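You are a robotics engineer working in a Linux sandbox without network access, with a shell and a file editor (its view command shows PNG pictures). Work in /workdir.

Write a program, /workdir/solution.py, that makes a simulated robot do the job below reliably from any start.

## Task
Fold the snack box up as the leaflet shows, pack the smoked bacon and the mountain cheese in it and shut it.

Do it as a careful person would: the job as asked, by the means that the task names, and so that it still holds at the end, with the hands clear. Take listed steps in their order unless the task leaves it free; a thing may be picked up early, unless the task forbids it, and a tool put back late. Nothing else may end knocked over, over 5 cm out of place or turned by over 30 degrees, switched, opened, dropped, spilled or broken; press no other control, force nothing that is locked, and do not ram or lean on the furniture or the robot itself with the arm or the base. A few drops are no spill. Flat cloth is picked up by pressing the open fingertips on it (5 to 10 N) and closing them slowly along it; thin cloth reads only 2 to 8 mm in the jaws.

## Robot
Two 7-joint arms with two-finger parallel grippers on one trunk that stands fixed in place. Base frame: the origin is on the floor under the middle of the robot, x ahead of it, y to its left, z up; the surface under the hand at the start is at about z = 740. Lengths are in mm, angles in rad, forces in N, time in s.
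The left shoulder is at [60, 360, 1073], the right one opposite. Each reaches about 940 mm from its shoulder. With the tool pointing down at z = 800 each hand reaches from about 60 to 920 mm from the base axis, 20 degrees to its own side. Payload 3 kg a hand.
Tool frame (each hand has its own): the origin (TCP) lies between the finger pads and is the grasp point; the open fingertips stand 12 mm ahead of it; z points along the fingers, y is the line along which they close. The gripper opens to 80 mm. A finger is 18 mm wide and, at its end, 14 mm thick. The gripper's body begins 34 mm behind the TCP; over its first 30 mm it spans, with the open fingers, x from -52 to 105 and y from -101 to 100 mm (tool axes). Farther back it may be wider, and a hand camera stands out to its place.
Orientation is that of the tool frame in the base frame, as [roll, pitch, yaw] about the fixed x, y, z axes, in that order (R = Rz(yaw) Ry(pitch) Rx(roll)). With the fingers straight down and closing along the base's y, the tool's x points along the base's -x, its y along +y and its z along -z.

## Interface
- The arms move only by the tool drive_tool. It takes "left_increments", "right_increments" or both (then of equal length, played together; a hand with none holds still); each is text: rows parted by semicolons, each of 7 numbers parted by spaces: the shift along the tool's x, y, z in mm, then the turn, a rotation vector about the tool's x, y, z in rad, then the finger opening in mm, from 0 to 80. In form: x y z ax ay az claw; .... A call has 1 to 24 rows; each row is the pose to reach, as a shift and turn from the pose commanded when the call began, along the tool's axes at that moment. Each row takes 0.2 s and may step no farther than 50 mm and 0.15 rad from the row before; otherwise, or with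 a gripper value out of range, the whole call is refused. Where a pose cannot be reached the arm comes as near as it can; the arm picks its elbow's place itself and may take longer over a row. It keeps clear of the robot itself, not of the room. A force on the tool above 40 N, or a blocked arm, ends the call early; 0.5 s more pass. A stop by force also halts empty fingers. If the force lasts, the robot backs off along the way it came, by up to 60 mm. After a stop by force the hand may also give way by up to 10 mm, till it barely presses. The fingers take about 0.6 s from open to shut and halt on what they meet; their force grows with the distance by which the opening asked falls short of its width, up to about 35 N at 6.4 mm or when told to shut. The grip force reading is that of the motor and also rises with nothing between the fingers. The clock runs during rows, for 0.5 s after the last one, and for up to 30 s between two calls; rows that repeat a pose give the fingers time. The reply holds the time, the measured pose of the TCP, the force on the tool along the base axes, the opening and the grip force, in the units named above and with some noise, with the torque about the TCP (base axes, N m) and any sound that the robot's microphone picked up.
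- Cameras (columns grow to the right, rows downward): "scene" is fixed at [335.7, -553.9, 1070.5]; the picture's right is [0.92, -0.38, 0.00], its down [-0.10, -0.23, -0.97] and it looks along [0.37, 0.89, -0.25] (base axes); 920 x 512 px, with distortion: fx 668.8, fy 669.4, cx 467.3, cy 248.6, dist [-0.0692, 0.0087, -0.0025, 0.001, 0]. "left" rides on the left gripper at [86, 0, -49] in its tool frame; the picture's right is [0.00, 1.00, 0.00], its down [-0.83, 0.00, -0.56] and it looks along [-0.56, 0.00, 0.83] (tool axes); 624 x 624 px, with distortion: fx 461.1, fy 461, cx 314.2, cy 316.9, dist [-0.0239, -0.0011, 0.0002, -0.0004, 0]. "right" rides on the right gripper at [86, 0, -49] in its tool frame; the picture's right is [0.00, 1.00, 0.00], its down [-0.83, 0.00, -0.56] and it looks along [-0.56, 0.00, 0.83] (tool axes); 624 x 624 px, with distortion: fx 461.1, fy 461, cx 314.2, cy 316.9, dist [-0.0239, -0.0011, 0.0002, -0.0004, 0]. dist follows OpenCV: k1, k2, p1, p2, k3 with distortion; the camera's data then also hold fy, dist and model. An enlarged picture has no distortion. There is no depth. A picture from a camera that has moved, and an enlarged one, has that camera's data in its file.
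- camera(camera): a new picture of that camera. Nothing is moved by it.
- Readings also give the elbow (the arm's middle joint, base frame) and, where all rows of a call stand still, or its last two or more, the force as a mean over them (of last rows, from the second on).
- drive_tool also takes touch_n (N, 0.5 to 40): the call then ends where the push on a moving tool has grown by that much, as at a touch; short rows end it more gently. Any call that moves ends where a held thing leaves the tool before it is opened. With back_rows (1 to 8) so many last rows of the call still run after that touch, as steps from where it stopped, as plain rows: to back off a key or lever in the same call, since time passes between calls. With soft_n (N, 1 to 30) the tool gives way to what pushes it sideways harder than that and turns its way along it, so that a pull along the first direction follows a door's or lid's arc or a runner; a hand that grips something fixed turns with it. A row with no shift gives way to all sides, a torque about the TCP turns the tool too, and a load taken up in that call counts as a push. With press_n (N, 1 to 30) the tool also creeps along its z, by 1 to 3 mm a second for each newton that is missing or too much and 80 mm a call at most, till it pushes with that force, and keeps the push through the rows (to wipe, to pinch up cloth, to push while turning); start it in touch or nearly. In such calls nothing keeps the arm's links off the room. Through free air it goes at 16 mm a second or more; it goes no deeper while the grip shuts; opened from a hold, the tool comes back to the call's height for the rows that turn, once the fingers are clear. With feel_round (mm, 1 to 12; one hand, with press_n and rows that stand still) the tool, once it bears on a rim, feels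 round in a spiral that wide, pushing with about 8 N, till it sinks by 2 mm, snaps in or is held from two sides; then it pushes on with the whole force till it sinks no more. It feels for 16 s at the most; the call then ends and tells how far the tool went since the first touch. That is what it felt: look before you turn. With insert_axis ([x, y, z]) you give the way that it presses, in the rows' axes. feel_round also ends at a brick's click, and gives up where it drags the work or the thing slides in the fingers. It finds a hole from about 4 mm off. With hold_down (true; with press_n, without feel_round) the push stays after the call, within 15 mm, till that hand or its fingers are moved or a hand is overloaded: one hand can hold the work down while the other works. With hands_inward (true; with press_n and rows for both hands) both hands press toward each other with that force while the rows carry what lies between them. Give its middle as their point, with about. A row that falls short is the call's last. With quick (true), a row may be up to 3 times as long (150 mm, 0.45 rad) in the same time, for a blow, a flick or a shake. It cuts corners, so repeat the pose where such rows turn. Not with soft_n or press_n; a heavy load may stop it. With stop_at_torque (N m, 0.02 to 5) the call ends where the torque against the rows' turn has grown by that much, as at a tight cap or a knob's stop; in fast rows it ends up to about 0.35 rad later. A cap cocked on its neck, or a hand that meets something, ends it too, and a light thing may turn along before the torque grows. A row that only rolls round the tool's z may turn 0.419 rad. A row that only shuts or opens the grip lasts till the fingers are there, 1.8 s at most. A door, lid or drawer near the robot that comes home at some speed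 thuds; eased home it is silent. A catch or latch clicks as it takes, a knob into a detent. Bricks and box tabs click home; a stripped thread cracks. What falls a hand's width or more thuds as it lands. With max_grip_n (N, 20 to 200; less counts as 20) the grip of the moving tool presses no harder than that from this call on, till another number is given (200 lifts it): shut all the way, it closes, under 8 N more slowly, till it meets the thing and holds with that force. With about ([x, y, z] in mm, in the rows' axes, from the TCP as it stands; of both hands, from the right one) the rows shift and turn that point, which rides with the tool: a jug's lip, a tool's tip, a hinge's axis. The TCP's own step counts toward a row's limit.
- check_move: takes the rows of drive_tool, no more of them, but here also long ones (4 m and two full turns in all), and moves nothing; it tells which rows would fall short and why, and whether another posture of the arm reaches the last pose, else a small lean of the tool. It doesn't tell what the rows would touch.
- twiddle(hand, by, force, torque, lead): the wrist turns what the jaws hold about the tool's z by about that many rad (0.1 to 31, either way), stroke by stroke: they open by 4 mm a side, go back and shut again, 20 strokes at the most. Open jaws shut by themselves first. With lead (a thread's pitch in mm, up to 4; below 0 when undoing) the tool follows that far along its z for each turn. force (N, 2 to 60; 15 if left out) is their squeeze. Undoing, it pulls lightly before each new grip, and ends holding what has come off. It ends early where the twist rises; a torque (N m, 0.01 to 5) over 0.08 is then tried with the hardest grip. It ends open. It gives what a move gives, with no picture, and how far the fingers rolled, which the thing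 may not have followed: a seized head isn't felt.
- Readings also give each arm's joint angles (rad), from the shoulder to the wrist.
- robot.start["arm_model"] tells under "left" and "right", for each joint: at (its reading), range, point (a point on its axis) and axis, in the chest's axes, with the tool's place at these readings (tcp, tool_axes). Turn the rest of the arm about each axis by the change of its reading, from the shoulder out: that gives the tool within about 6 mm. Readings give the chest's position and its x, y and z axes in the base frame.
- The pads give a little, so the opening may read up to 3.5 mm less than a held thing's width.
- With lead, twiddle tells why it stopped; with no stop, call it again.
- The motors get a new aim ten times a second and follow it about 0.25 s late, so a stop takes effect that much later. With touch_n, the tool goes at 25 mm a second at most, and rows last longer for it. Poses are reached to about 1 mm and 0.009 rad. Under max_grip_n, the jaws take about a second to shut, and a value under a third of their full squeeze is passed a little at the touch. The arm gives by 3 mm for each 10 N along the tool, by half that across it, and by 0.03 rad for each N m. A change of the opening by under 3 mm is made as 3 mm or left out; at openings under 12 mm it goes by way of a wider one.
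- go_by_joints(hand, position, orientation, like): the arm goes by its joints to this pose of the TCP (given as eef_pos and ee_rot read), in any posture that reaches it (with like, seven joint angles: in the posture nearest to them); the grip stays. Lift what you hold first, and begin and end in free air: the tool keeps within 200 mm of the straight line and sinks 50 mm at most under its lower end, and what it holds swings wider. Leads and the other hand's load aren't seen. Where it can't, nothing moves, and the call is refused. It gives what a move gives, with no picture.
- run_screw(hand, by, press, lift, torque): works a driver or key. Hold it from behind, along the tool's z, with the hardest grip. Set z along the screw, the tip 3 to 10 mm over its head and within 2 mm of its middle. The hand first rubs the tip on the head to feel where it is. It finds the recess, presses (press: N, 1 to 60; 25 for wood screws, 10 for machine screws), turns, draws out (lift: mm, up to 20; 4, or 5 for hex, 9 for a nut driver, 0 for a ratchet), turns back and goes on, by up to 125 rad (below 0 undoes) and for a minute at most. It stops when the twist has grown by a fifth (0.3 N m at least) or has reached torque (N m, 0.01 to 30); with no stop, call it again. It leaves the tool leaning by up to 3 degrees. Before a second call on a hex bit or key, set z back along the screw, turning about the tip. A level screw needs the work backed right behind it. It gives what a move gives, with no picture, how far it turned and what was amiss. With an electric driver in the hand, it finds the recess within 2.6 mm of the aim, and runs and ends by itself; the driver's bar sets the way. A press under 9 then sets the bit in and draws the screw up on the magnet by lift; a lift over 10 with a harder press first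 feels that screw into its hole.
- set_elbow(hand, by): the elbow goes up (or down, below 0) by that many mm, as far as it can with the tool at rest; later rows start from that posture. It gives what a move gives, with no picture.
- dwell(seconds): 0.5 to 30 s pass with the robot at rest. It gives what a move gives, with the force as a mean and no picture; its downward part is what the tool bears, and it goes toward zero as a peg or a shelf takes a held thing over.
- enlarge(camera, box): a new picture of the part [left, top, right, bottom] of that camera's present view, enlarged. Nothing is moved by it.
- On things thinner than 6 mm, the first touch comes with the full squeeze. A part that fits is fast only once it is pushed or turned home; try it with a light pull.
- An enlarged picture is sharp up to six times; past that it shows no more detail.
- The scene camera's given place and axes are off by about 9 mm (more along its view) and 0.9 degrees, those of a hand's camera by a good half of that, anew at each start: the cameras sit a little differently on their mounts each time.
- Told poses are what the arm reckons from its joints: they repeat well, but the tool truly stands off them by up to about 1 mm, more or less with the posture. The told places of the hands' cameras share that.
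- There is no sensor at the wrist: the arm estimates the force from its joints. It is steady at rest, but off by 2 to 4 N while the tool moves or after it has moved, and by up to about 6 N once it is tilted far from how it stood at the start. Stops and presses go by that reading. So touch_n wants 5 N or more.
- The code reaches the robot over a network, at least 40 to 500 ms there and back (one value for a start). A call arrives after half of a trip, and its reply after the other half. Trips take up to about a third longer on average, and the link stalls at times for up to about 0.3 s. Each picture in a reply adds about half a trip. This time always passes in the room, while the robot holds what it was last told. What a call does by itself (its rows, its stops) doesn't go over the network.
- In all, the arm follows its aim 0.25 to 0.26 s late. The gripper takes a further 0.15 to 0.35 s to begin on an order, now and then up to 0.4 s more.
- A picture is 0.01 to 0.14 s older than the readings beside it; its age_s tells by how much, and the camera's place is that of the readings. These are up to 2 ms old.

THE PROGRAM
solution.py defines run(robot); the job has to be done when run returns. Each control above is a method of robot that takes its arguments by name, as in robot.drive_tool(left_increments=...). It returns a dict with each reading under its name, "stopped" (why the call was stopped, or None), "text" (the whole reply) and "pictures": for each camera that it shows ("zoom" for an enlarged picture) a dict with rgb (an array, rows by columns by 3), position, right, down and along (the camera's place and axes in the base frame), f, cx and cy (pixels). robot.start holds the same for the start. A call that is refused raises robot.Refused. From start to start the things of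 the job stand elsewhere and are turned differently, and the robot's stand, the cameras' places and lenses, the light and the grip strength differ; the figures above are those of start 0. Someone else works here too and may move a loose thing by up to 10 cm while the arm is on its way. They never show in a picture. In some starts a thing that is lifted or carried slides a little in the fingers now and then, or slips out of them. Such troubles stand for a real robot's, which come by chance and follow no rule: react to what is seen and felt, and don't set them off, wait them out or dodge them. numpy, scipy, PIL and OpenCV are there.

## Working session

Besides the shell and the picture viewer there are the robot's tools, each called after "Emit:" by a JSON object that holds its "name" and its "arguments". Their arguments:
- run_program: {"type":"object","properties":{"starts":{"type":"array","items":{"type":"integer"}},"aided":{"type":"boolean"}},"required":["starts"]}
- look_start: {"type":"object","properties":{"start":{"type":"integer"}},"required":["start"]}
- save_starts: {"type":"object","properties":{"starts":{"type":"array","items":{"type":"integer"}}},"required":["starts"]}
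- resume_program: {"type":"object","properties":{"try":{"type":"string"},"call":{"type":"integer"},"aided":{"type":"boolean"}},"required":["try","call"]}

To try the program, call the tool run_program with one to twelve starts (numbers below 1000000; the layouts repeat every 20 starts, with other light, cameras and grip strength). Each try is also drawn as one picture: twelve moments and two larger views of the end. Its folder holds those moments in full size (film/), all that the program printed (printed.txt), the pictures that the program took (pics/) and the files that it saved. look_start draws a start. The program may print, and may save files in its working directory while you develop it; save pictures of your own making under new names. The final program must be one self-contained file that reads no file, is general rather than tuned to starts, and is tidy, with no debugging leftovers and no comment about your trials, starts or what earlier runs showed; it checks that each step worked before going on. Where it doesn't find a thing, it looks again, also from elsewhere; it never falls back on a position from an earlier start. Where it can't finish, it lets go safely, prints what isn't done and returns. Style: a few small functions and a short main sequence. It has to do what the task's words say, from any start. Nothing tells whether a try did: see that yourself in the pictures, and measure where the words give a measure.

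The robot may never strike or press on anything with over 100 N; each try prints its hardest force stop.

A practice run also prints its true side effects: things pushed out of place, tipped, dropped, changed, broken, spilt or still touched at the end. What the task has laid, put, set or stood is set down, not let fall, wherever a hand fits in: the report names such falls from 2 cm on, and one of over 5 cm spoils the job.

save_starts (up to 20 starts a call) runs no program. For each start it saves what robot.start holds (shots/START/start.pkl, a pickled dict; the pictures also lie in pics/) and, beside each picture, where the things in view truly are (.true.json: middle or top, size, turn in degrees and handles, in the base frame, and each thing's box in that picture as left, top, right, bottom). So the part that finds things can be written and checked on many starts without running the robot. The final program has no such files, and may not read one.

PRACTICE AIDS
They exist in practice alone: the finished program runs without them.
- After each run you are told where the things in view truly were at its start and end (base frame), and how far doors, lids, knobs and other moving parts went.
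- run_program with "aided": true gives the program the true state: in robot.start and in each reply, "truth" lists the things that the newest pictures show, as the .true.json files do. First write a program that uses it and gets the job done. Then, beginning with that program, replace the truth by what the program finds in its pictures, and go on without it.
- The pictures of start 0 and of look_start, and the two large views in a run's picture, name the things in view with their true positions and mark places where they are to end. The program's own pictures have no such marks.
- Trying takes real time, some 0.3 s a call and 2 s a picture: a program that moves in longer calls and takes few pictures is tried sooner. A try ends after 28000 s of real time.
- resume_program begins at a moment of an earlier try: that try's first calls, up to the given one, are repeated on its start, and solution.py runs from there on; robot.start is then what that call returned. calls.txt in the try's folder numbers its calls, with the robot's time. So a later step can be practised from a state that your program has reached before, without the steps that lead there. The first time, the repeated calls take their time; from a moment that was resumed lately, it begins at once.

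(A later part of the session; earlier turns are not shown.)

```bash
cd /workdir && cat src/b_pic.py src/b_trk.py src/b_eyes.py
```

```text
# ---------------------------------------------------------------- pictures

class Picture:
    """One camera picture.  Its warmth, log(red / blue), tells card and wood from the grey top."""

    def __init__(self, hand, data, mounts):
        self.hand, self.data, self.mounts = hand, data, mounts
        self.log = np.log(cv2.GaussianBlur(data['rgb'].astype(np.float32), (0, 0), 0.9) + 8)
        self.warmth = self.log[..., 0] - self.log[..., 2]
        self.warmest = cv2.dilate(self.warmth, np.ones((7, 7)))
        layers = [c - cv2.GaussianBlur(c, (0, 0), 5) for c in (1.5 * self.warmth, self.log[..., 1])]
        self.slopes = np.dstack([cv2.Sobel(c, -1, *d, scale=1 / 8) for c in layers for d in ((1, 0), (0, 1))])

    def camera(self):
        """The camera's pose, corrected by how it truly sits on its mount."""
        d, m = self.data, self.mounts[self.hand]
        told = pose(d['position'], np.c_[d['right'], d['down'], d['along']])
        return told @ pose(m[:3], Rotation.from_rotvec(np.radians(m[3:])).as_matrix())

    def project(self, points):
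        d, p = self.data, at(inv(self.camera()), points)
        x, y = np.clip(np.moveaxis(p[..., :2] / np.maximum(p[..., 2:], 1), -1, 0), -2, 2)
        k1, k2, p1, p2, _ = d['dist']
        r = np.minimum(x * x + y * y, 2)
        gain = 1 + k1 * r + k2 * r * r
        return np.stack([d['cx'] + d['f'] * (x * gain + 2 * p1 * x * y + p2 * (r + 2 * x * x)),
                         d['cy'] + d['fy'] * (y * gain + 2 * p2 * x * y + p1 * (r + 2 * y * y))], -1)

    def contrast(self, pixels, normals, reach):
        """How sharply the picture changes along each normal, from -reach to reach pixels."""
        if not len(pixels):
            return np.zeros((0, 2 * reach + 1))
        line = pixels[:, None] + np.arange(-reach, reach + 1)[:, None] * normals[:, None]
        slopes = sample(self.slopes, line, 0).reshape(len(pixels), -1, 2, 2)
        by_card = sample(self.warmest, line, 0) > 0.25
        return np.linalg.norm(np.einsum('nscd,nd->nsc', slopes, normals), axis=2) * by_card


def sample(image, pixels, outside=np.nan):
    return cv2.remap(image, pixels.astype(np.float32), None, cv2.INTER_LINEAR, borderValue=[outside] * 4)


def grid(xs, ys):
    return np.stack(np.broadcast_arrays(xs[:, None], ys, TABLE), -1)


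def table_edge(pictures):
    """The x of the table's front edge, which lies a rim's width before the grey top begins."""
    xs, votes = np.arange(220., 620), 0
    for picture in pictures:
        warmth = sample(picture.warmth, picture.project(grid(xs, np.arange(-400., 600, 4))))
        votes = votes + ((warmth[:-16] > 0.3) & (warmth[8:-8] < 0.2) & (warmth[16:] < 0.2)).sum(1)
    return xs[np.convolve(votes, np.ones(7), 'same').argmax()] + 4 - 17


def block(x0, x1, half_width, z0, z1):
    return vec(*[(x, y, z) for x in (x0, x1) for y in (-half_width, half_width) for z in (z0, z1)])


def locate(pictures, likely, parts, guess, reach, turns, cell, edge=0):
    """Search about a guess for a thing made of convex parts.  likely(picture) runs from -1 to 1
    for each pixel.  Returns the pose and a score that is 2 if all inside fits and nothing around."""
    half = int(max(np.abs(part[:, :2]).max() for part in parts) * 1.5 / cell) + 6
    cells = np.arange(-half - reach // cell, half + reach // cell + 1) * cell
    points = grid(guess[0, 3] + cells, guess[1, 3] + cells)
    views = [sample(likely(p)[:FINGER_ROW], p.project(points)) for p in pictures]
    evidence = np.nansum(views, 0) / np.maximum(np.isfinite(views).sum(0), 1) * (points[..., 0] > edge)
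    eye, best = pictures[0].camera()[:3, 3], (guess, -9)
    for yaw in turns:
        T, inside = guess @ pose((0, 0, 0), turn(UP, yaw)), np.zeros((2 * half + 1,) * 2, np.float32)
        for part in parts:
            rays = at(T, part) - eye
            shadow = eye + rays * (TABLE - eye[2]) / rays[:, 2:] - guess[:3, 3]
            cv2.fillConvexPoly(inside, cv2.convexHull(np.int32(8 * (shadow[:, 1::-1] / cell + half))), 1, shift=3)
        around = cv2.dilate(inside, cv2.getStructuringElement(cv2.MORPH_ELLIPSE, (11, 11))) - inside
        score = cv2.filter2D(evidence, -1, inside / inside.sum() - around / around.sum())[half:-half, half:-half]
        i, j = np.unravel_index(score.argmax(), score.shape)
        if score[i, j] > best[1]:
            best = shifted(T, (cells[i + half], cells[j + half], 0)), score[i, j]
    return best


def warm(picture):
    return np.clip((picture.warmth - 0.22) / 0.12, -1, 1)


def tinted(tint):
    """Green against red and blue is high on the cheese, low on the bacon and near 0 on all else."""
    return lambda picture: np.clip((picture.log @ np.float32((-1, 2, -1)) / tint - 1) * 3, -1, 1)


# ---------------------------------------------------------------- following the box by its edges

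NAMES = list(PANELS)


def blank_map():
    """The number of the panel at each half millimetre of the flat blank, or -1."""
    numbers = np.full((1200, 600), -1, np.int16)
    for k, name in enumerate(NAMES):
        cv2.fillPoly(numbers, [np.int32(2 * (outline(name)[:, :2] + (150, 220)))], k)
    return numbers


def panel_at(points, numbers=blank_map()):
    column, row = np.int32(np.clip(2 * (points[:, :2] + (150, 220)), 0, (599, 1199))).T
    return numbers[row, column]


def edge_points():
    """Points along both faces' edges: panel, the panel that hinges there, place, way out of the panel."""
    rows = []
    for k, name in enumerate(NAMES):
        corners = outline(name)
        for a, b in zip(corners, np.roll(corners, -1, 0)):
            n = int(np.linalg.norm(b - a) / 4)
            for s in (np.arange(n) + 0.5) / max(n, 1):
                p, out = a + s * (b - a), np.cross(unit(b - a), UP)
                inner, outer = panel_at(vec(p - out, p + out))
                out, beside = (out, outer) if inner == k else (-out, inner)
                hinge = max(k, beside) if beside >= 0 else 0
                rows += [(k, hinge, *p[:2], z, *out) for z in ((0,) if hinge else (0, 3))]
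    rows = np.array(rows)
    return rows[:, 0].astype(int), rows[:, 1].astype(int), rows[:, 2:5], rows[:, 5:]


OWNER, HINGE, SPOT, OUT = edge_points()


def carried_by(name):
    """The numbers of a panel and of all that hang on it."""
    return [NAMES.index(name)] + [k for child in NAMES if PANELS[child][0] == name for k in carried_by(child)]


def placed(frame, angle, chosen):
    """Where the chosen edge points are, and how their panels are turned."""
    T = (frame @ np.array(list(panel_poses(angle).values())))[OWNER[chosen]]
    return np.einsum('nij,nj->ni', T[:, :3, :3], SPOT[chosen]) + T[:, :3, 3], T[:, :3, :3]


def seen_edges(picture, frame, angle, panels=range(len(NAMES))):
    """The edge points in sight: their numbers, pixels, normals in the picture and weights."""
    bent = vec(90, *[angle[name] for name in NAMES[1:]])[HINGE] > 50
    chosen = np.flatnonzero(np.isin(OWNER, panels) & bent)
    points, R = placed(frame, angle, chosen)
    eye = picture.camera()[:3, 3]
    sight = np.einsum('nij,ni->nj', R, eye - points)
    face, rim = sight[:, 2] * (SPOT[chosen, 2] - 1.5) > 0, (sight * OUT[chosen]).sum(1) > 0
    pixels = picture.project(points)
    along = picture.project(points + np.einsum('nij,nj->ni', R, np.cross(UP, OUT[chosen]))) - pixels
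    length = np.linalg.norm(along, axis=1) + 1e-9
    seen = (face | rim) & (pixels > 6).all(1) & (pixels < (618, FINGER_ROW)).all(1)
    for k, T in enumerate(panel_poses(angle).values()):
        a, b = at(inv(frame @ T), eye) - 1.5 * UP, at(inv(frame @ T), points) - 1.5 * UP
        crossing = a + (b - a) * (a[2] / (a[2] - b[:, 2] + 1e-9))[:, None]
        seen &= (OWNER[chosen] == k) | (a[2] * b[:, 2] > 0) | (panel_at(crossing) != k)
    weights = np.where(face & rim, 0.3, 1) * np.minimum(length, 1)
    return chosen[seen], pixels[seen], (along[:, ::-1] * (1, -1) / length[:, None])[seen], weights[seen]


def likeness(contrast):
    return contrast ** 2 / (contrast ** 2 + 0.04 ** 2)


def nudged(frame, x, y, yaw, about=(0, 0, 0)):
    R = turn(UP, yaw)
    return frame @ pose(vec(x, y, 0) + about - R @ about, R)


def search_pose(picture, frame, angle, panels, span):
    """The frame, within span mm, that lays the most edge points on edges of the picture."""
    chosen, pixels, normals, weights = seen_edges(picture, frame, angle, panels)
    if len(chosen) < 15:
        return frame
    middle = at(inv(frame), placed(frame, angle, chosen)[0].mean(0))
    shift = [((picture.project(placed(nudged(frame, *d, middle), angle, chosen)[0]) - pixels) * normals).sum(1)
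             for d in np.diag((1, 1, 0.4))]
    steps = np.arange(-span, span + 0.1, span / 12)
    moves = np.stack(np.meshgrid(steps, steps, steps), -1).reshape(-1, 3)
    fit = cv2.dilate(likeness(picture.contrast(pixels, normals, 90)), np.ones((1, 3)))
    hits = fit[np.arange(len(fit)), np.clip(np.rint(moves @ shift).astype(int) + 90, 0, 180)]
    best = moves[np.argmax(hits @ weights - 0.5 * np.linalg.norm(moves, axis=1))]
    return nudged(frame, *best * (1, 1, 0.4), middle)


def search_angles(picture, frame, angle, names):
    """The angles of one hinge, or of two in a row, at which the edges that they carry fit best.
    An edge of the picture that the rest of the box accounts for speaks for no angle."""
    tries, reach = (range(-24, 112, 2), 1) if len(names) == 1 else (range(0, 97, 4), 5)
    expected, loose = [angle[name] for name in names], carried_by(names[0])
    free = np.ones(picture.warmth.shape, np.uint8)
    _, pixels, normals, _ = seen_edges(picture, frame, {**angle, names[0]: 0}, np.setdiff1d(OWNER, loose))
    for pixel, along in zip(pixels, normals[:, ::-1] * (3, -3)):
        cv2.line(free, np.int32(pixel - along), np.int32(pixel + along), 0, 2 * reach + 1)

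    def score(values):
        _, pixels, normals, weights = seen_edges(picture, frame, {**angle, **dict(zip(names, values))}, loose)
        fit = likeness(picture.contrast(pixels, normals, reach).max(1)) - 0.4 - reach / 50
        fit = np.where(free[tuple(np.int32(pixels).T[::-1])], fit, np.minimum(fit, 0))
        return fit @ weights - min(np.abs(vec(*values) - expected).sum() / 10, 2)

    return dict(zip(names, max([expected, *product(tries, repeat=len(names))], key=score)))


def matches(picture, frame, angle, reach):
    """Pairs each edge point in sight with the sharpest change of the picture near it."""
    chosen, pixels, normals, weights = seen_edges(picture, frame, angle)
    contrast = picture.contrast(pixels, normals, reach + 1)
    inner, before, after = contrast[:, 1:-1], contrast[:, :-2], contrast[:, 2:]
    offsets = np.arange(-reach, reach + 1)
    peaks = likeness(inner) * (inner >= np.maximum(before, after)) * np.exp(-0.5 * (offsets / reach) ** 2)
    best = np.arange(len(chosen)), peaks.argmax(1)
    bow = np.maximum(2 * inner[best] - before[best] - after[best], 1e-6)
    offset = offsets[best[1]] + np.clip((after[best] - before[best]) / (2 * bow), -0.5, 0.5)
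    return chosen, pixels + offset[:, None] * normals, normals, weights * peaks[best]


def misfit(picture, frame, angle, pairs):
    chosen, pixels, normals, weights = pairs
    miss = ((picture.project(placed(frame, angle, chosen)[0]) - pixels) * normals).sum(1)
    return np.sqrt(weights) * miss / np.sqrt(1 + np.abs(miss))


def track(picture, frame, angle, names=(), span=12):
    """The box's frame and hinge angles in a picture, and the share of its edges that are found.
    The hinges in names may stand at any angle; all else is near where it was."""
    loose = carried_by(names[0]) if names else []
    frame = search_pose(picture, frame, angle, [k for k in range(len(NAMES)) if k not in loose], span)
    angle = {**angle, **(search_angles(picture, frame, angle, names) if names else {})}
    bent = [name for name in {*names, *(PANELS[name][0] for name in names)} if abs(angle[name]) > 4]
    leeway = vec(4, 4, 1.5, *[3] * len(bent))

    def state(x):
        return nudged(frame, *x[:3]), {**angle, **{name: angle[name] + d for name, d in zip(bent, x[3:])}}

    x = leeway * 0
    for reach in (6, 4, 3, 2):
        pairs = matches(picture, *state(x), reach)
        x = least_squares(lambda x: np.r_[misfit(picture, *state(x), pairs), 2 * x / leeway], x,
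                          x_scale=leeway, max_nfev=6).x
    return (*state(x), pairs[3].sum() / max(seen_edges(picture, *state(x))[3].sum(), 20))


def fit_mounts(pictures, frame):
    """Corrects both cameras' mounts from pictures of the flat blank; returns the blank's frame."""
    flat, x = dict.fromkeys(NAMES, 0), np.zeros(15)
    pairs = [matches(p, track(p, frame, flat, span=24)[0], flat, 16) for p in pictures]

    def misfits(x):
        for picture in pictures:
            picture.mounts.update(zip(HANDS, x[3:].reshape(2, 6)))
        return np.concatenate([misfit(p, nudged(frame, *x[:3]), flat, found) for p, found in zip(pictures, pairs)]
                              + [x[3:] / np.tile((3, 3, 3, 0.5, 0.5, 0.5), 2)])

    for reach in (12, 8, 5, 3, 2, 2):
        x = least_squares(misfits, x, max_nfev=12).x
        misfits(x)
        pairs = [matches(p, nudged(frame, *x[:3]), flat, reach) for p in pictures]
    return nudged(frame, *x[:3])


# ---------------------------------------------------------------- what is where

FOOD = {'bacon': (57.5, 25, -0.17), 'cheese': (52.5, 26, 0.32)}    # half length, half width, tint
BOARD = block(-75, 75, 95, 0, 8)
STEEP = facing(180, 15, 0)


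class Senses:
    """Keeps the box's frame (in arms.frame), its hinge angles and the board's pose up to date."""

    def __init__(self, robot):
        self.robot, self.arms = robot, Arms(robot)
        self.mounts = dict.fromkeys(HANDS, np.zeros(6))
        self.angle = dict.fromkeys(PANELS, 0.)
        self.board = self.board_side = self.last = None

    def picture(self, hand):
        self.last = Picture(hand, self.robot.camera(camera=hand)['pictures'][hand], self.mounts)
        return self.last

    def view(self, hand, R, target, distance):
        """A picture of a point of the table, from no nearer to the trunk than the arm likes."""
        arms = self.arms
        T = arms.frame @ pose(vec(*target[:2], 0) - R @ (LENS + distance * SIGHT), R)
        T[0, 3] = max(T[0, 3], 380)
        arms.attempt(**{hand: arms.hover(hand, inv(arms.frame) @ T, 80)})
        return self.picture(hand)

    def survey(self):
        """Find the table's edge, the blank and the board, and learn how the cameras sit."""
        arms, pictures = self.arms, []
        for x, y in ((400, 40), (560, 40), (480, 200), (480, -120)):
            arms.attempt(left=[(pose((x, y + 210, 340), STEEP), 80), None],
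                         right=[(pose((x, y - 210, 340), STEEP), 80), None])
            pictures += [self.picture(hand) for hand in HANDS]
            arms.edge = table_edge(pictures)
            blank, fit = locate(pictures, warm, [outline(name) for name in PANELS], flat_pose(x, y, 0), 400,
                                range(-90, 91, 3), 5, arms.edge + 22)
            if len(pictures) > 2 and fit > 0.8 and self.find_board(pictures):
                break
        else:
            raise Snag('the blank and the board are not both in sight')
        arms.frame = self.calibrate(blank)
        arms.edge = table_edge(pictures)
        self.find_board(pictures)

    def find_board(self, pictures):
        pictures = [picture for picture in pictures if picture.hand == 'right']
        cheese, _ = locate(pictures, tinted(FOOD['cheese'][2]), [block(-50, 50, 25, 8, 27)],
                           flat_pose(600, -100, 0), 400, range(0, 180, 15), 5, self.arms.edge + 22)
        self.board, fit = locate(pictures, warm, [BOARD], cheese, 120, range(0, 180, 3), 3, self.arms.edge + 22)
        self.board_side = at(self.board, BOARD)[:, 1].max()
        return fit > 1

    def calibrate(self, blank):
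        """Both cameras look at the blank from several sides."""
        views = (('right', facing(180, 15, 270), -40, 360), ('right', facing(130, 20, 270), -80, 280),
                 ('right', facing(250, 15, 270), -80, 280), ('left', STEEP, -40, 360),
                 ('left', facing(110), 100, 300), ('left', STEEP, 240, 320), ('left', LEFT_BACK, 160, 280))
        pictures, arms = [], self.arms
        for hand, R, v, distance in views:
            aside = 'left' if hand == 'right' else 'right'
            arms.attempt(**{aside: [pose((500, 480 if aside == 'left' else -300, 300), STEEP)]})
            pictures.append(self.view(hand, R, at(blank, (0, v, 0)), distance))
        frame = fit_mounts(pictures, blank)
        if np.median([track(picture, frame, self.angle)[2] for picture in pictures]) < 0.6:
            raise Snag('the blank is not where it was seen')
        return frame

    def look(self, hand, *names):
        """Follow a small move of the box, and measure the named hinges."""
        frame, angle, share = track(self.picture(hand), self.arms.frame, self.angle, names)
        if share < 0.45:
            raise Snag('the box is not where it was')
        self.arms.frame, self.angle = frame, angle

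    def find_box(self, *names):
        """Look for the box from high up, wherever it has got to, and measure the named hinges."""
        parts = [at(T, outline(name)) for name, T in panel_poses(self.angle).items()]
        for v, distance in ((50, 240 + 1.2 * self.headroom()), (160, 500), (-60, 500)):
            picture = self.view('left', STEEP, (0, v), distance)
            guess, _ = locate([picture], warm, parts, self.arms.frame, 150, range(-45, 46, 3), 4, self.arms.edge + 22)
            frame, angle, share = max((track(picture, start, self.angle, names, 20) for start in (self.arms.frame, guess)),
                                      key=lambda found: found[2])
            if share > 0.5:
                self.arms.frame, self.angle = frame, angle
                return
        raise GiveUp('finding the box')

    def headroom(self):
        """A height at which the fingertips pass over all of the box."""
        return max(100, 35 + max(at(T, outline(name))[:, 2].max() for name, T in panel_poses(self.angle).items()))

    def support(self, T):
        """The height of what lies under a pose: the box's floor, the board or the table."""
        for frame, size, height in ((self.arms.frame, (90, 90), 3), (self.board, (75, 95), 8)):
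            if (np.abs(at(inv(frame), T[:3, 3])[:2]) < size).all():
                return height
        return 0

    def see_food(self, name, guess):
        """The pose of a pack's underside in the last picture, if it is near the guess.  A pack is
        known by its two coloured ends, on either side of the label."""
        length, width, tint = FOOD[name]
        T = flat_pose(*(self.arms.frame @ guess)[:2, 3], 0)
        for reach, turns, cell in ((200, range(0, 180, 6), 3), (15, range(-6, 7, 2), 1.5)):
            z = self.support(T)
            ends = [block(a, b, width, z, z + 19) for a, b in ((-length, -31), (31, length))]
            T, fit = locate([self.last], tinted(tint), ends, T, reach, turns, cell, self.arms.edge)
        return inv(self.arms.frame) @ shifted(T, UP * z) if fit > 0.7 else None

    def find_food(self, name):
        """Look for a pack on the board, then in the box and round about."""
        board = inv(self.arms.frame) @ self.board
        for guess, distance in ((board, 300), (np.eye(4), 300), (shifted(board, (60, -80, 0)), 420),
                                (shifted(board, (-60, 80, 0)), 420)):
            self.view('right', STEEP, guess[:3, 3], distance)
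            food = self.see_food(name, guess)
            if food is not None:
                return food
        raise GiveUp('finding the ' + name)
```

```bash
cd /workdir && cat src/z_dbg.py ed.py calls.py; ls; ls runs 2>/dev/null | tail -15
```

```text
# ================================================================ DEV ONLY
import pickle,sys,time
np.set_printoptions(precision=1, suppress=True, linewidth=200)
RESUME=None
class Logged:
    def __init__(s,r): s.r=r; s.start=r.start; s.f=open('calls.pkl','wb'); s.n=0; s.Refused=r.Refused; s.t=0; s.last={}
    def __getattr__(s,name):
        def call(**k):
            R=getattr(s.r,name)(**k); s.n+=1; s.t=R.get('t',s.t); s.last=R
            fr=sys._getframe(1); st=[]
            while fr and fr.f_code.co_name!='run': st.append(fr.f_code.co_name); fr=fr.f_back
            st=[x for x in st[::-1] if x not in('retry','go','drive','act','attempt','<lambda>','d_retry','d_look','d_find_box','d_picture')]
            odd=[l for l in R['text'].split('\n') if ('out of reach' in l or 'leant' in l or 'heard' in l or 'stopped' in l)]
            if odd: print('  c%d'%s.n,'/'.join(st[-2:]),' | '.join(odd).replace(' out of reach, approached as far as the arm can','').replace('; the commanded pose is now the measured one','').replace(' (the readings are from after the stop)','')[:170])
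            pickle.dump(dict(n=s.n,name=name,where=st,args=k,reply={a:b for a,b in R.items() if a!='pictures'}),s.f); s.f.flush()
            return R
        return call
def short(n):
    return n.replace('snack box ','').replace('left','near').replace('right','far').replace('lid wing','wing').replace('lid flap','flap').replace('smoked ','').replace('mountain ','').replace('picnic ','')
ab=lambda n:''.join(w[0] for w in n.split())+('g' if 'wing' in n else '')
def true_frame(T):
    b=T['snack box']; yaw=b['yaw']; P=[b['centre'][:2]]; Q=[(0,0)]
    for n,q in (('near side',(-91.5,0)),('far side',(91.5,0)),('front wall',(0,-96.5)),('back wall',(0,96.5))):
        if n in T: P.append(T[n]['pivot'][:2]); Q.append(q)
    if 'back wall' in T and abs(T['back wall']['now'])<3 and 'lid' in T:
        P.append(T['lid']['pivot'][:2]); Q.append((0,144.5))
        if abs(T['lid']['now'])<3:
            P.append(T['lid']['centre'][:2]); Q.append((0,236.3))
            if 'flap' in T: P.append(T['flap']['pivot'][:2]); Q.append((0,327.5))
    P=np.array(P,float);Q=np.array(Q,float)
    if len(P)>=3:
        p=P-P.mean(0);q=Q-Q.mean(0); y=np.degrees(np.arctan2((q[:,0]*p[:,1]-q[:,1]*p[:,0]).sum(),(p*q).sum()))
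        yaw=np.clip(y,yaw-.5,yaw+.5)
    return flat_pose(*(P-Q@turn(UP,yaw)[:2,:2].T).mean(0),yaw)
D=dict(n=0,T={},share=0)
o_init,o_picture,o_look,o_find_box,o_retry,o_track,o_find_things,o_see=Senses.__init__,Senses.picture,Senses.look,Senses.find_box,retry,track,find_things,Senses.see_food
def d_init(s,robot):
    o_init(s,Logged(robot)); D['log']=open('looks.pkl','wb'); D['st']=open('states.pkl','wb')
def d_picture(s,hand):
    P=o_picture(s,hand); T=D['T']={short(t['name']):t for t in s.robot.last.get('truth',[])}; p=dict(P.data); p['rgb']=cv2.imencode('.png',p['rgb'])[1]
    fr=sys._getframe(1); st=[]; names=()
    while fr and fr.f_code.co_name!='run':
        st.append(fr.f_code.co_name); names=names or fr.f_locals.get('names',()); fr=fr.f_back
    tag='cal' if 'calibrate' in st else 'survey' if 'survey' in st else 'find' if 'find_box' in st else 'look' if 'look' in st else 'food'
    pickle.dump(dict(hand=hand,names=names,tag=tag,where=st,call=s.robot.n,pic=p,prior=(s.arms.frame,dict(s.angle)),mounts=dict(s.mounts),edge=s.arms.edge,board=s.board,truth=T,frame=true_frame(T) if 'snack box' in T else None,
        angle={**s.angle,**{n:t['now'] for n,t in T.items() if n in PANELS and 'now' in t}},tool={h:s.arms.measured(h) for h in HANDS},width={h:s.arms.width(h) for h in HANDS},t=s.robot.t),D['log']); D['log'].flush()
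    D['n']+=1; D['share']=0; return P
def track(*a,**k):
    r=o_track(*a,**k); D['share']=max(D['share'],r[2]); return r
def report(s,kind,F0,names,ok):
    T,F=D['T'],s.arms.frame; d=inv(F0)@F; out=[]; q=at(inv(F),s.last.camera()[:3,3])*(0,1,0); q[1]=np.clip(q[1],-100,300)
    if np.abs(at(d,q)-q).max()>5 or abs(yaw_of(d))>2: out.append('moved %s'%np.r_[(at(d,q)-q)[:2],yaw_of(d)])
    if 'snack box' in T:
        G=true_frame(T); e=np.r_[(at(F,q)-at(G,q))[:2],yaw_of(inv(G)@F)]
        if np.abs(e[:2]).max()>2.5 or abs(e[2])>1.3: out.append('ERR %s'%e)
    for n in NAMES[1:]:
        t=T.get(n,{}).get('now')
        if n in names or (t is not None and abs(t-s.angle[n])>12 and D.get(n)!=round(t/6)): out.append('%s=%.0f'%(ab(n),s.angle[n])+('' if t is None else '(%.0f)'%t)); D[n]=t and round(t/6)
    if out or not ok or D['share']<.6: print('%3.0f c%d #%d %s%s %.2f'%(s.robot.t,s.robot.n,D['n']-1,kind,'' if ok else ' FAILED',D['share']),*out)
def d_look(s,hand,*names):
    F0,ok=s.arms.frame,False
    try: o_look(s,hand,*names); ok=True
    finally: report(s,hand[0],F0,names,ok)
def d_find_box(s,*names):
    F0,ok=s.arms.frame,False
    try: o_find_box(s,*names); ok=True
    finally: report(s,'find',F0,names,ok)
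def d_see(s,name,guess):
    f=o_see(s,name,guess); t=D['T'].get(name)
    if f is None: print('   #%d no'%(D['n']-1),name)
    elif t:
        G=s.arms.frame@f; e=np.r_[G[:2,3]-t['centre'][:2],(yaw_of(G)-t['yaw']+90)%180-90]
        if np.abs(e).max()>3.5: print('   #%d'%(D['n']-1),name,'ERR',e)
    return f
KEEP=('mounts','angle','board','board_side','pinned','holder'); KEEPA=('frame','edge','aim','opening','reply')
def restore(job):
    f=open('/workdir/runs/%s/states.pkl'%RESUME[0],'rb')
    while True:
        st=pickle.load(f)
        if st['n']==RESUME[1]: break
    for k in KEEP: setattr(job,k,st.get(k))
    for k in KEEPA: setattr(job.arms,k,st['arms'][k])
    job.robot.n=st['n']; D['skip']=st['what']
def d_retry(job,what,*a):
    if D.get('skip'):
        if what!=D['skip']: return
        D['skip']=None
    pickle.dump(dict(n=job.robot.n,what=what,arms={k:getattr(job.arms,k) for k in KEEPA},**{k:getattr(job,k) for k in KEEP}),D['st']); D['st'].flush()
    D.setdefault('steps',[]).append('%s c%d'%(''.join(w[0] for w in what.split() if w!='the'),job.robot.n))
    o_retry(job,what,*a)
def find_things(job):
    if RESUME: return restore(job)
    o_find_things(job); F=job.arms.frame
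    print('%3.0f c%d edge %.0f'%(job.robot.t,job.robot.n,job.arms.edge),'blank',np.r_[F[:2,3],yaw_of(F)],'board',np.r_[job.board[:2,3],yaw_of(job.board)]); report(job,'cal',F,(),True)
Senses.__init__,Senses.picture,Senses.look,Senses.find_box,Senses.see_food,retry=d_init,d_picture,d_look,d_find_box,d_see,d_retry
o_run=run
def run(robot):
    try: o_run(robot)
    finally: print('steps:',', '.join(D.get('steps',[])))
def sub(f,a,b):
    f='/workdir/src/'+f; s=open(f).read(); assert s.count(a)==1,(f,a,s.count(a)); open(f,'w').write(s.replace(a,b))
def block(f,start,end,b):
    f='/workdir/src/'+f; s=open(f).read(); assert s.count(start)==1,(f,start,s.count(start)); i=s.index(start); j=s.index(end,i+1) if end else len(s); open(f,'w').write(s[:i]+b+s[j:])
import pickle,sys,numpy as np,os
sys.path.insert(0,'/workdir/dev')
np.set_printoptions(precision=2,suppress=True,linewidth=220)
def load(f):
    L=[]
    with open(f,'rb') as h:
        while True:
            try: L.append(pickle.load(h))
            except EOFError: return L
if __name__=='__main__':
    from arm import clear,ARM
    import glob
    L=load(glob.glob('/workdir/runs/'+sys.argv[1]+'/calls.pkl')[0]); a,b=int(sys.argv[2]),int(sys.argv[3]); Q=len(sys.argv)>4
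    for c in L:
        r=c['reply']
        if a<=c['n']<=b and 'left_eef_pos' in r:
            hs=[h for h in('left','right') if h+'_increments' in c['args']]
            ql,qr=np.array(r['left_joint angles']),np.array(r['right_joint angles']); cl=clear(ql,qr)
            f=lambda v:' '.join('%.0f'%x for x in v)
            print(c['n'],'%.0f'%r['t'],c['where'][-1] if c['where'] else '',''.join(h[0] for h in hs),'L',f(r['left_eef_pos']),'|',f(r['left_contact_force']),'R',f(r['right_eef_pos']),'|',f(r['right_contact_force']),'clr %.0f(%d,%d)'%cl,*((ql,qr,'sw %.0f %.0f'%(ARM['left'].swivel(ql),ARM['right'].swivel(qr))) if Q else ()))
ang.py
calls.py
dev
ed.py
ev.py
ev2.py
ev3.py
geo.py
lay.py
lifts.py
looks.py
mont.py
pics
runs
shots
solution.py
src
start0
stat_.py
tab.py
view
vis.py
worst.py
058_start6
058_start8
059_start3
060_start0
060_start12
060_start17
060_start3
060_start6
060_start8
061_start0
061_start12
061_start19
061_start5
061_start8
061_start9
```

```bash
cd /workdir && ls runs/061_start8 | head; head -c 3500 runs/061_start8/printed.txt; echo; python calls.py 061_start19 226 236; python calls.py 061_start12 72 82
```

```text
calls.txt
film.png
looks.pkl
printed.txt
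solution.py
states.pkl
 41 c27 edge 312 blank [483.9 273.2  30.6] board [499. -52.  78.]
 70 c38 #12 find 0.84 moved [6.  5.3 4.9]
142 c68 #16 l 0.72 moved [-8.   0.9  0.8] fs=84(83)
  c88 lift_panel/catch_edge stopped in row 8 (left hand): the force on the tool passed its limit at 40 N
the near side: stopped in row 8 (left hand): the force on the tool passed its limit at 40 N (the readings are from after the stop); the commanded pose is now the measured one
205 c94 #20 find 0.81 ns=-4(0)
  c114 park/straighten left hand: row 1
290 c126 #23 l 0.61 moved [ 8.9 -1.4 -1.5] ns=82(84)
306 c133 #24 l 0.77 nbe=-4(-7)
323 c139 #25 l 0.63 nbe=84(84)
326 c141 #26 l 0.68 fbe=-2(-1)
343 c147 #27 l 0.75 fbe=83(84)
357 c154 #28 r 0.66 ffe=-2(-1)
374 c160 #29 r 0.81 ffe=83(84)
377 c162 #30 r 0.77 nfe=-4(-7)
394 c168 #31 r 0.69 nfe=84(86)
  c179 fold_front/raise_front right hand: row 7 (row 7: the arm would meet the other arm; short by 6.0 mm and 0.0 rad)
  c180 fold_front/raise_front right hand: row 1 (row 1: the arm would meet the other arm; short by 6.0 mm and 0.0 rad)
  c181 fold_front/raise_front right hand: row 1 (row 1: the arm would meet the other arm; short by 6.0 mm and 0.0 rad)
  c182 fold_front/raise_front right hand: row 1 (row 1: the arm would meet the other arm; short by 6.0 mm and 0.0 rad)
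  c183 fold_front/raise_front right hand: row 1 (row 1: the arm would meet the other arm; short by 6.0 mm and 0.0 rad)
  c184 fold_front/raise_front right hand: row 1 (row 1: the arm would meet the other arm; short by 6.0 mm and 0.0 rad)
  c185 fold_front/raise_front right hand: row 1 (row 1: the arm would meet the other arm; short by 6.0 mm and 0.0 rad)
  c186 fold_front/raise_front right hand: row 1 (row 1: the arm would meet the other arm; short by 6.0 mm and 0.0 rad)
  c187 fold_front/raise_front right hand: row 1 (row 1: the arm would meet the other arm; short by 6.0 mm and 0.0 rad)
  c188 fold_front/raise_front right hand: row 1 (row 1: the arm would meet the other arm; short by 6.0 mm and 0.0 rad)
  c189 fold_front/raise_front right hand: row 1 (row 1: the arm would meet the other arm; short by 6.0 mm and 0.0 rad)
  c190 fold_front/raise_front right hand: row 1 (row 1: the arm would meet the other arm; short by 6.0 mm and 0.0 rad)
  c191 fold_front/raise_front right hand: row 1 (row 1: the arm would meet the other arm; short by 6.0 mm and 0.0 rad)
  c192 fold_front/raise_front right hand: row 1 (row 1: the arm would meet the other arm; short by 6.0 mm and 0.0 rad)
  c193 fold_front/raise_front right hand: row 1 (row 1: the arm would meet the other arm; short by 6.0 mm and 0.0 rad)
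  c194 fold_front/raise_front right hand: row 1 (row 1: the arm would meet the other arm; short by 6.0 mm and 0.0 rad)
  c195 fold_front/raise_front right hand: row 1 (row 1: the arm would meet the other arm; short by 6.0 mm and 0.0 rad)
  c196 fold_front/raise_front right hand: row 1 (row 1: the arm would meet the other arm; short by 6.0 mm and 0.0 rad)
  c197 fold_front/raise_front right hand: row 1 (row 1: the arm would meet the other arm; short by 6.0 mm and 0.0 rad)
  c198 fold_front/raise_front right hand: row 1 (row 1: the arm would meet the other arm; short by 6.0 mm and 0.0 rad)
  c199 fold_front/raise_front right hand: row 1 (row 1: the arm would meet the other arm; short by 6.0 mm and 0.0 rad)
  c200 fold_front/raise_front right hand: row 1 (row 1: the arm would meet the other arm; short by 6.0 mm and 0.0 rad)
  c201 fold_front/raise_front right hand: row 1 (row 1: the arm would 
226 548 hold r L 490 514 884 | 1 2 1 R 501 288 758 | 0 5 20 clr 108(7,7)
227 552 lift_panel l L 344 438 886 | 2 0 2 R 501 288 758 | 0 5 20 clr 112(7,5)
229 556 catch_edge l L 342 346 765 | 2 -0 2 R 501 287 758 | -0 4 20 clr 58(7,7)
230 557 catch_edge l L 342 346 759 | 2 1 1 R 501 287 758 | 0 4 20 clr 58(7,7)
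231 559 catch_edge l L 342 346 756 | 2 1 1 R 501 286 758 | 1 -1 2 clr 60(7,7)
232 562 stand_back l L 343 347 854 | 2 1 1 R 500 287 758 | 0 -1 2 clr 29(7,5)
233 564 stand_back r L 343 347 854 | 2 1 1 R 501 287 854 | 1 -1 -0 clr 59(7,7)
234 568 park l L 490 513 883 | 0 0 0 R 501 287 854 | 1 -2 -0 clr 74(7,7)
235 572 park r L 490 513 884 | 0 -0 1 R 488 -169 882 | 1 -1 -2 clr 421(2,5)
236 576 view l L 442 139 1009 | -0 -0 1 R 488 -168 882 | 0 -2 -2 clr 131(7,5)
72 166 hold r L 492 553 885 | 1 0 2 R 474 99 758 | 4 3 27 clr 316(7,7)
73 170 lift_panel l L 332 246 885 | 2 1 3 R 474 99 758 | 4 2 27 clr 92(7,5)
75 174 catch_edge l L 330 152 764 | 1 1 3 R 474 99 758 | 3 2 27 clr 20(5,5)
76 176 catch_edge l L 330 152 758 | 1 1 3 R 474 99 758 | 3 2 27 clr 20(5,5)
77 178 catch_edge l L 331 152 755 | 0 0 9 R 474 99 758 | 4 2 27 clr 22(5,5)
78 181 catch_edge l L 340 153 756 | -9 2 4 R 474 99 758 | 4 2 27 clr 19(5,5)
79 182 catch_edge l L 342 153 756 | -11 1 4 R 474 97 758 | 4 -0 28 clr 19(5,5)
80 183 lift_panel l L 342 153 756 | 0 -0 2 R 476 97 758 | 1 -4 6 clr 19(5,5)
81 185 stand_back l L 343 153 855 | 2 0 2 R 476 97 758 | 1 -3 6 clr 30(7,5)
82 188 stand_back r L 343 153 855 | 2 0 2 R 475 97 855 | 2 -2 2 clr 20(5,5)
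```

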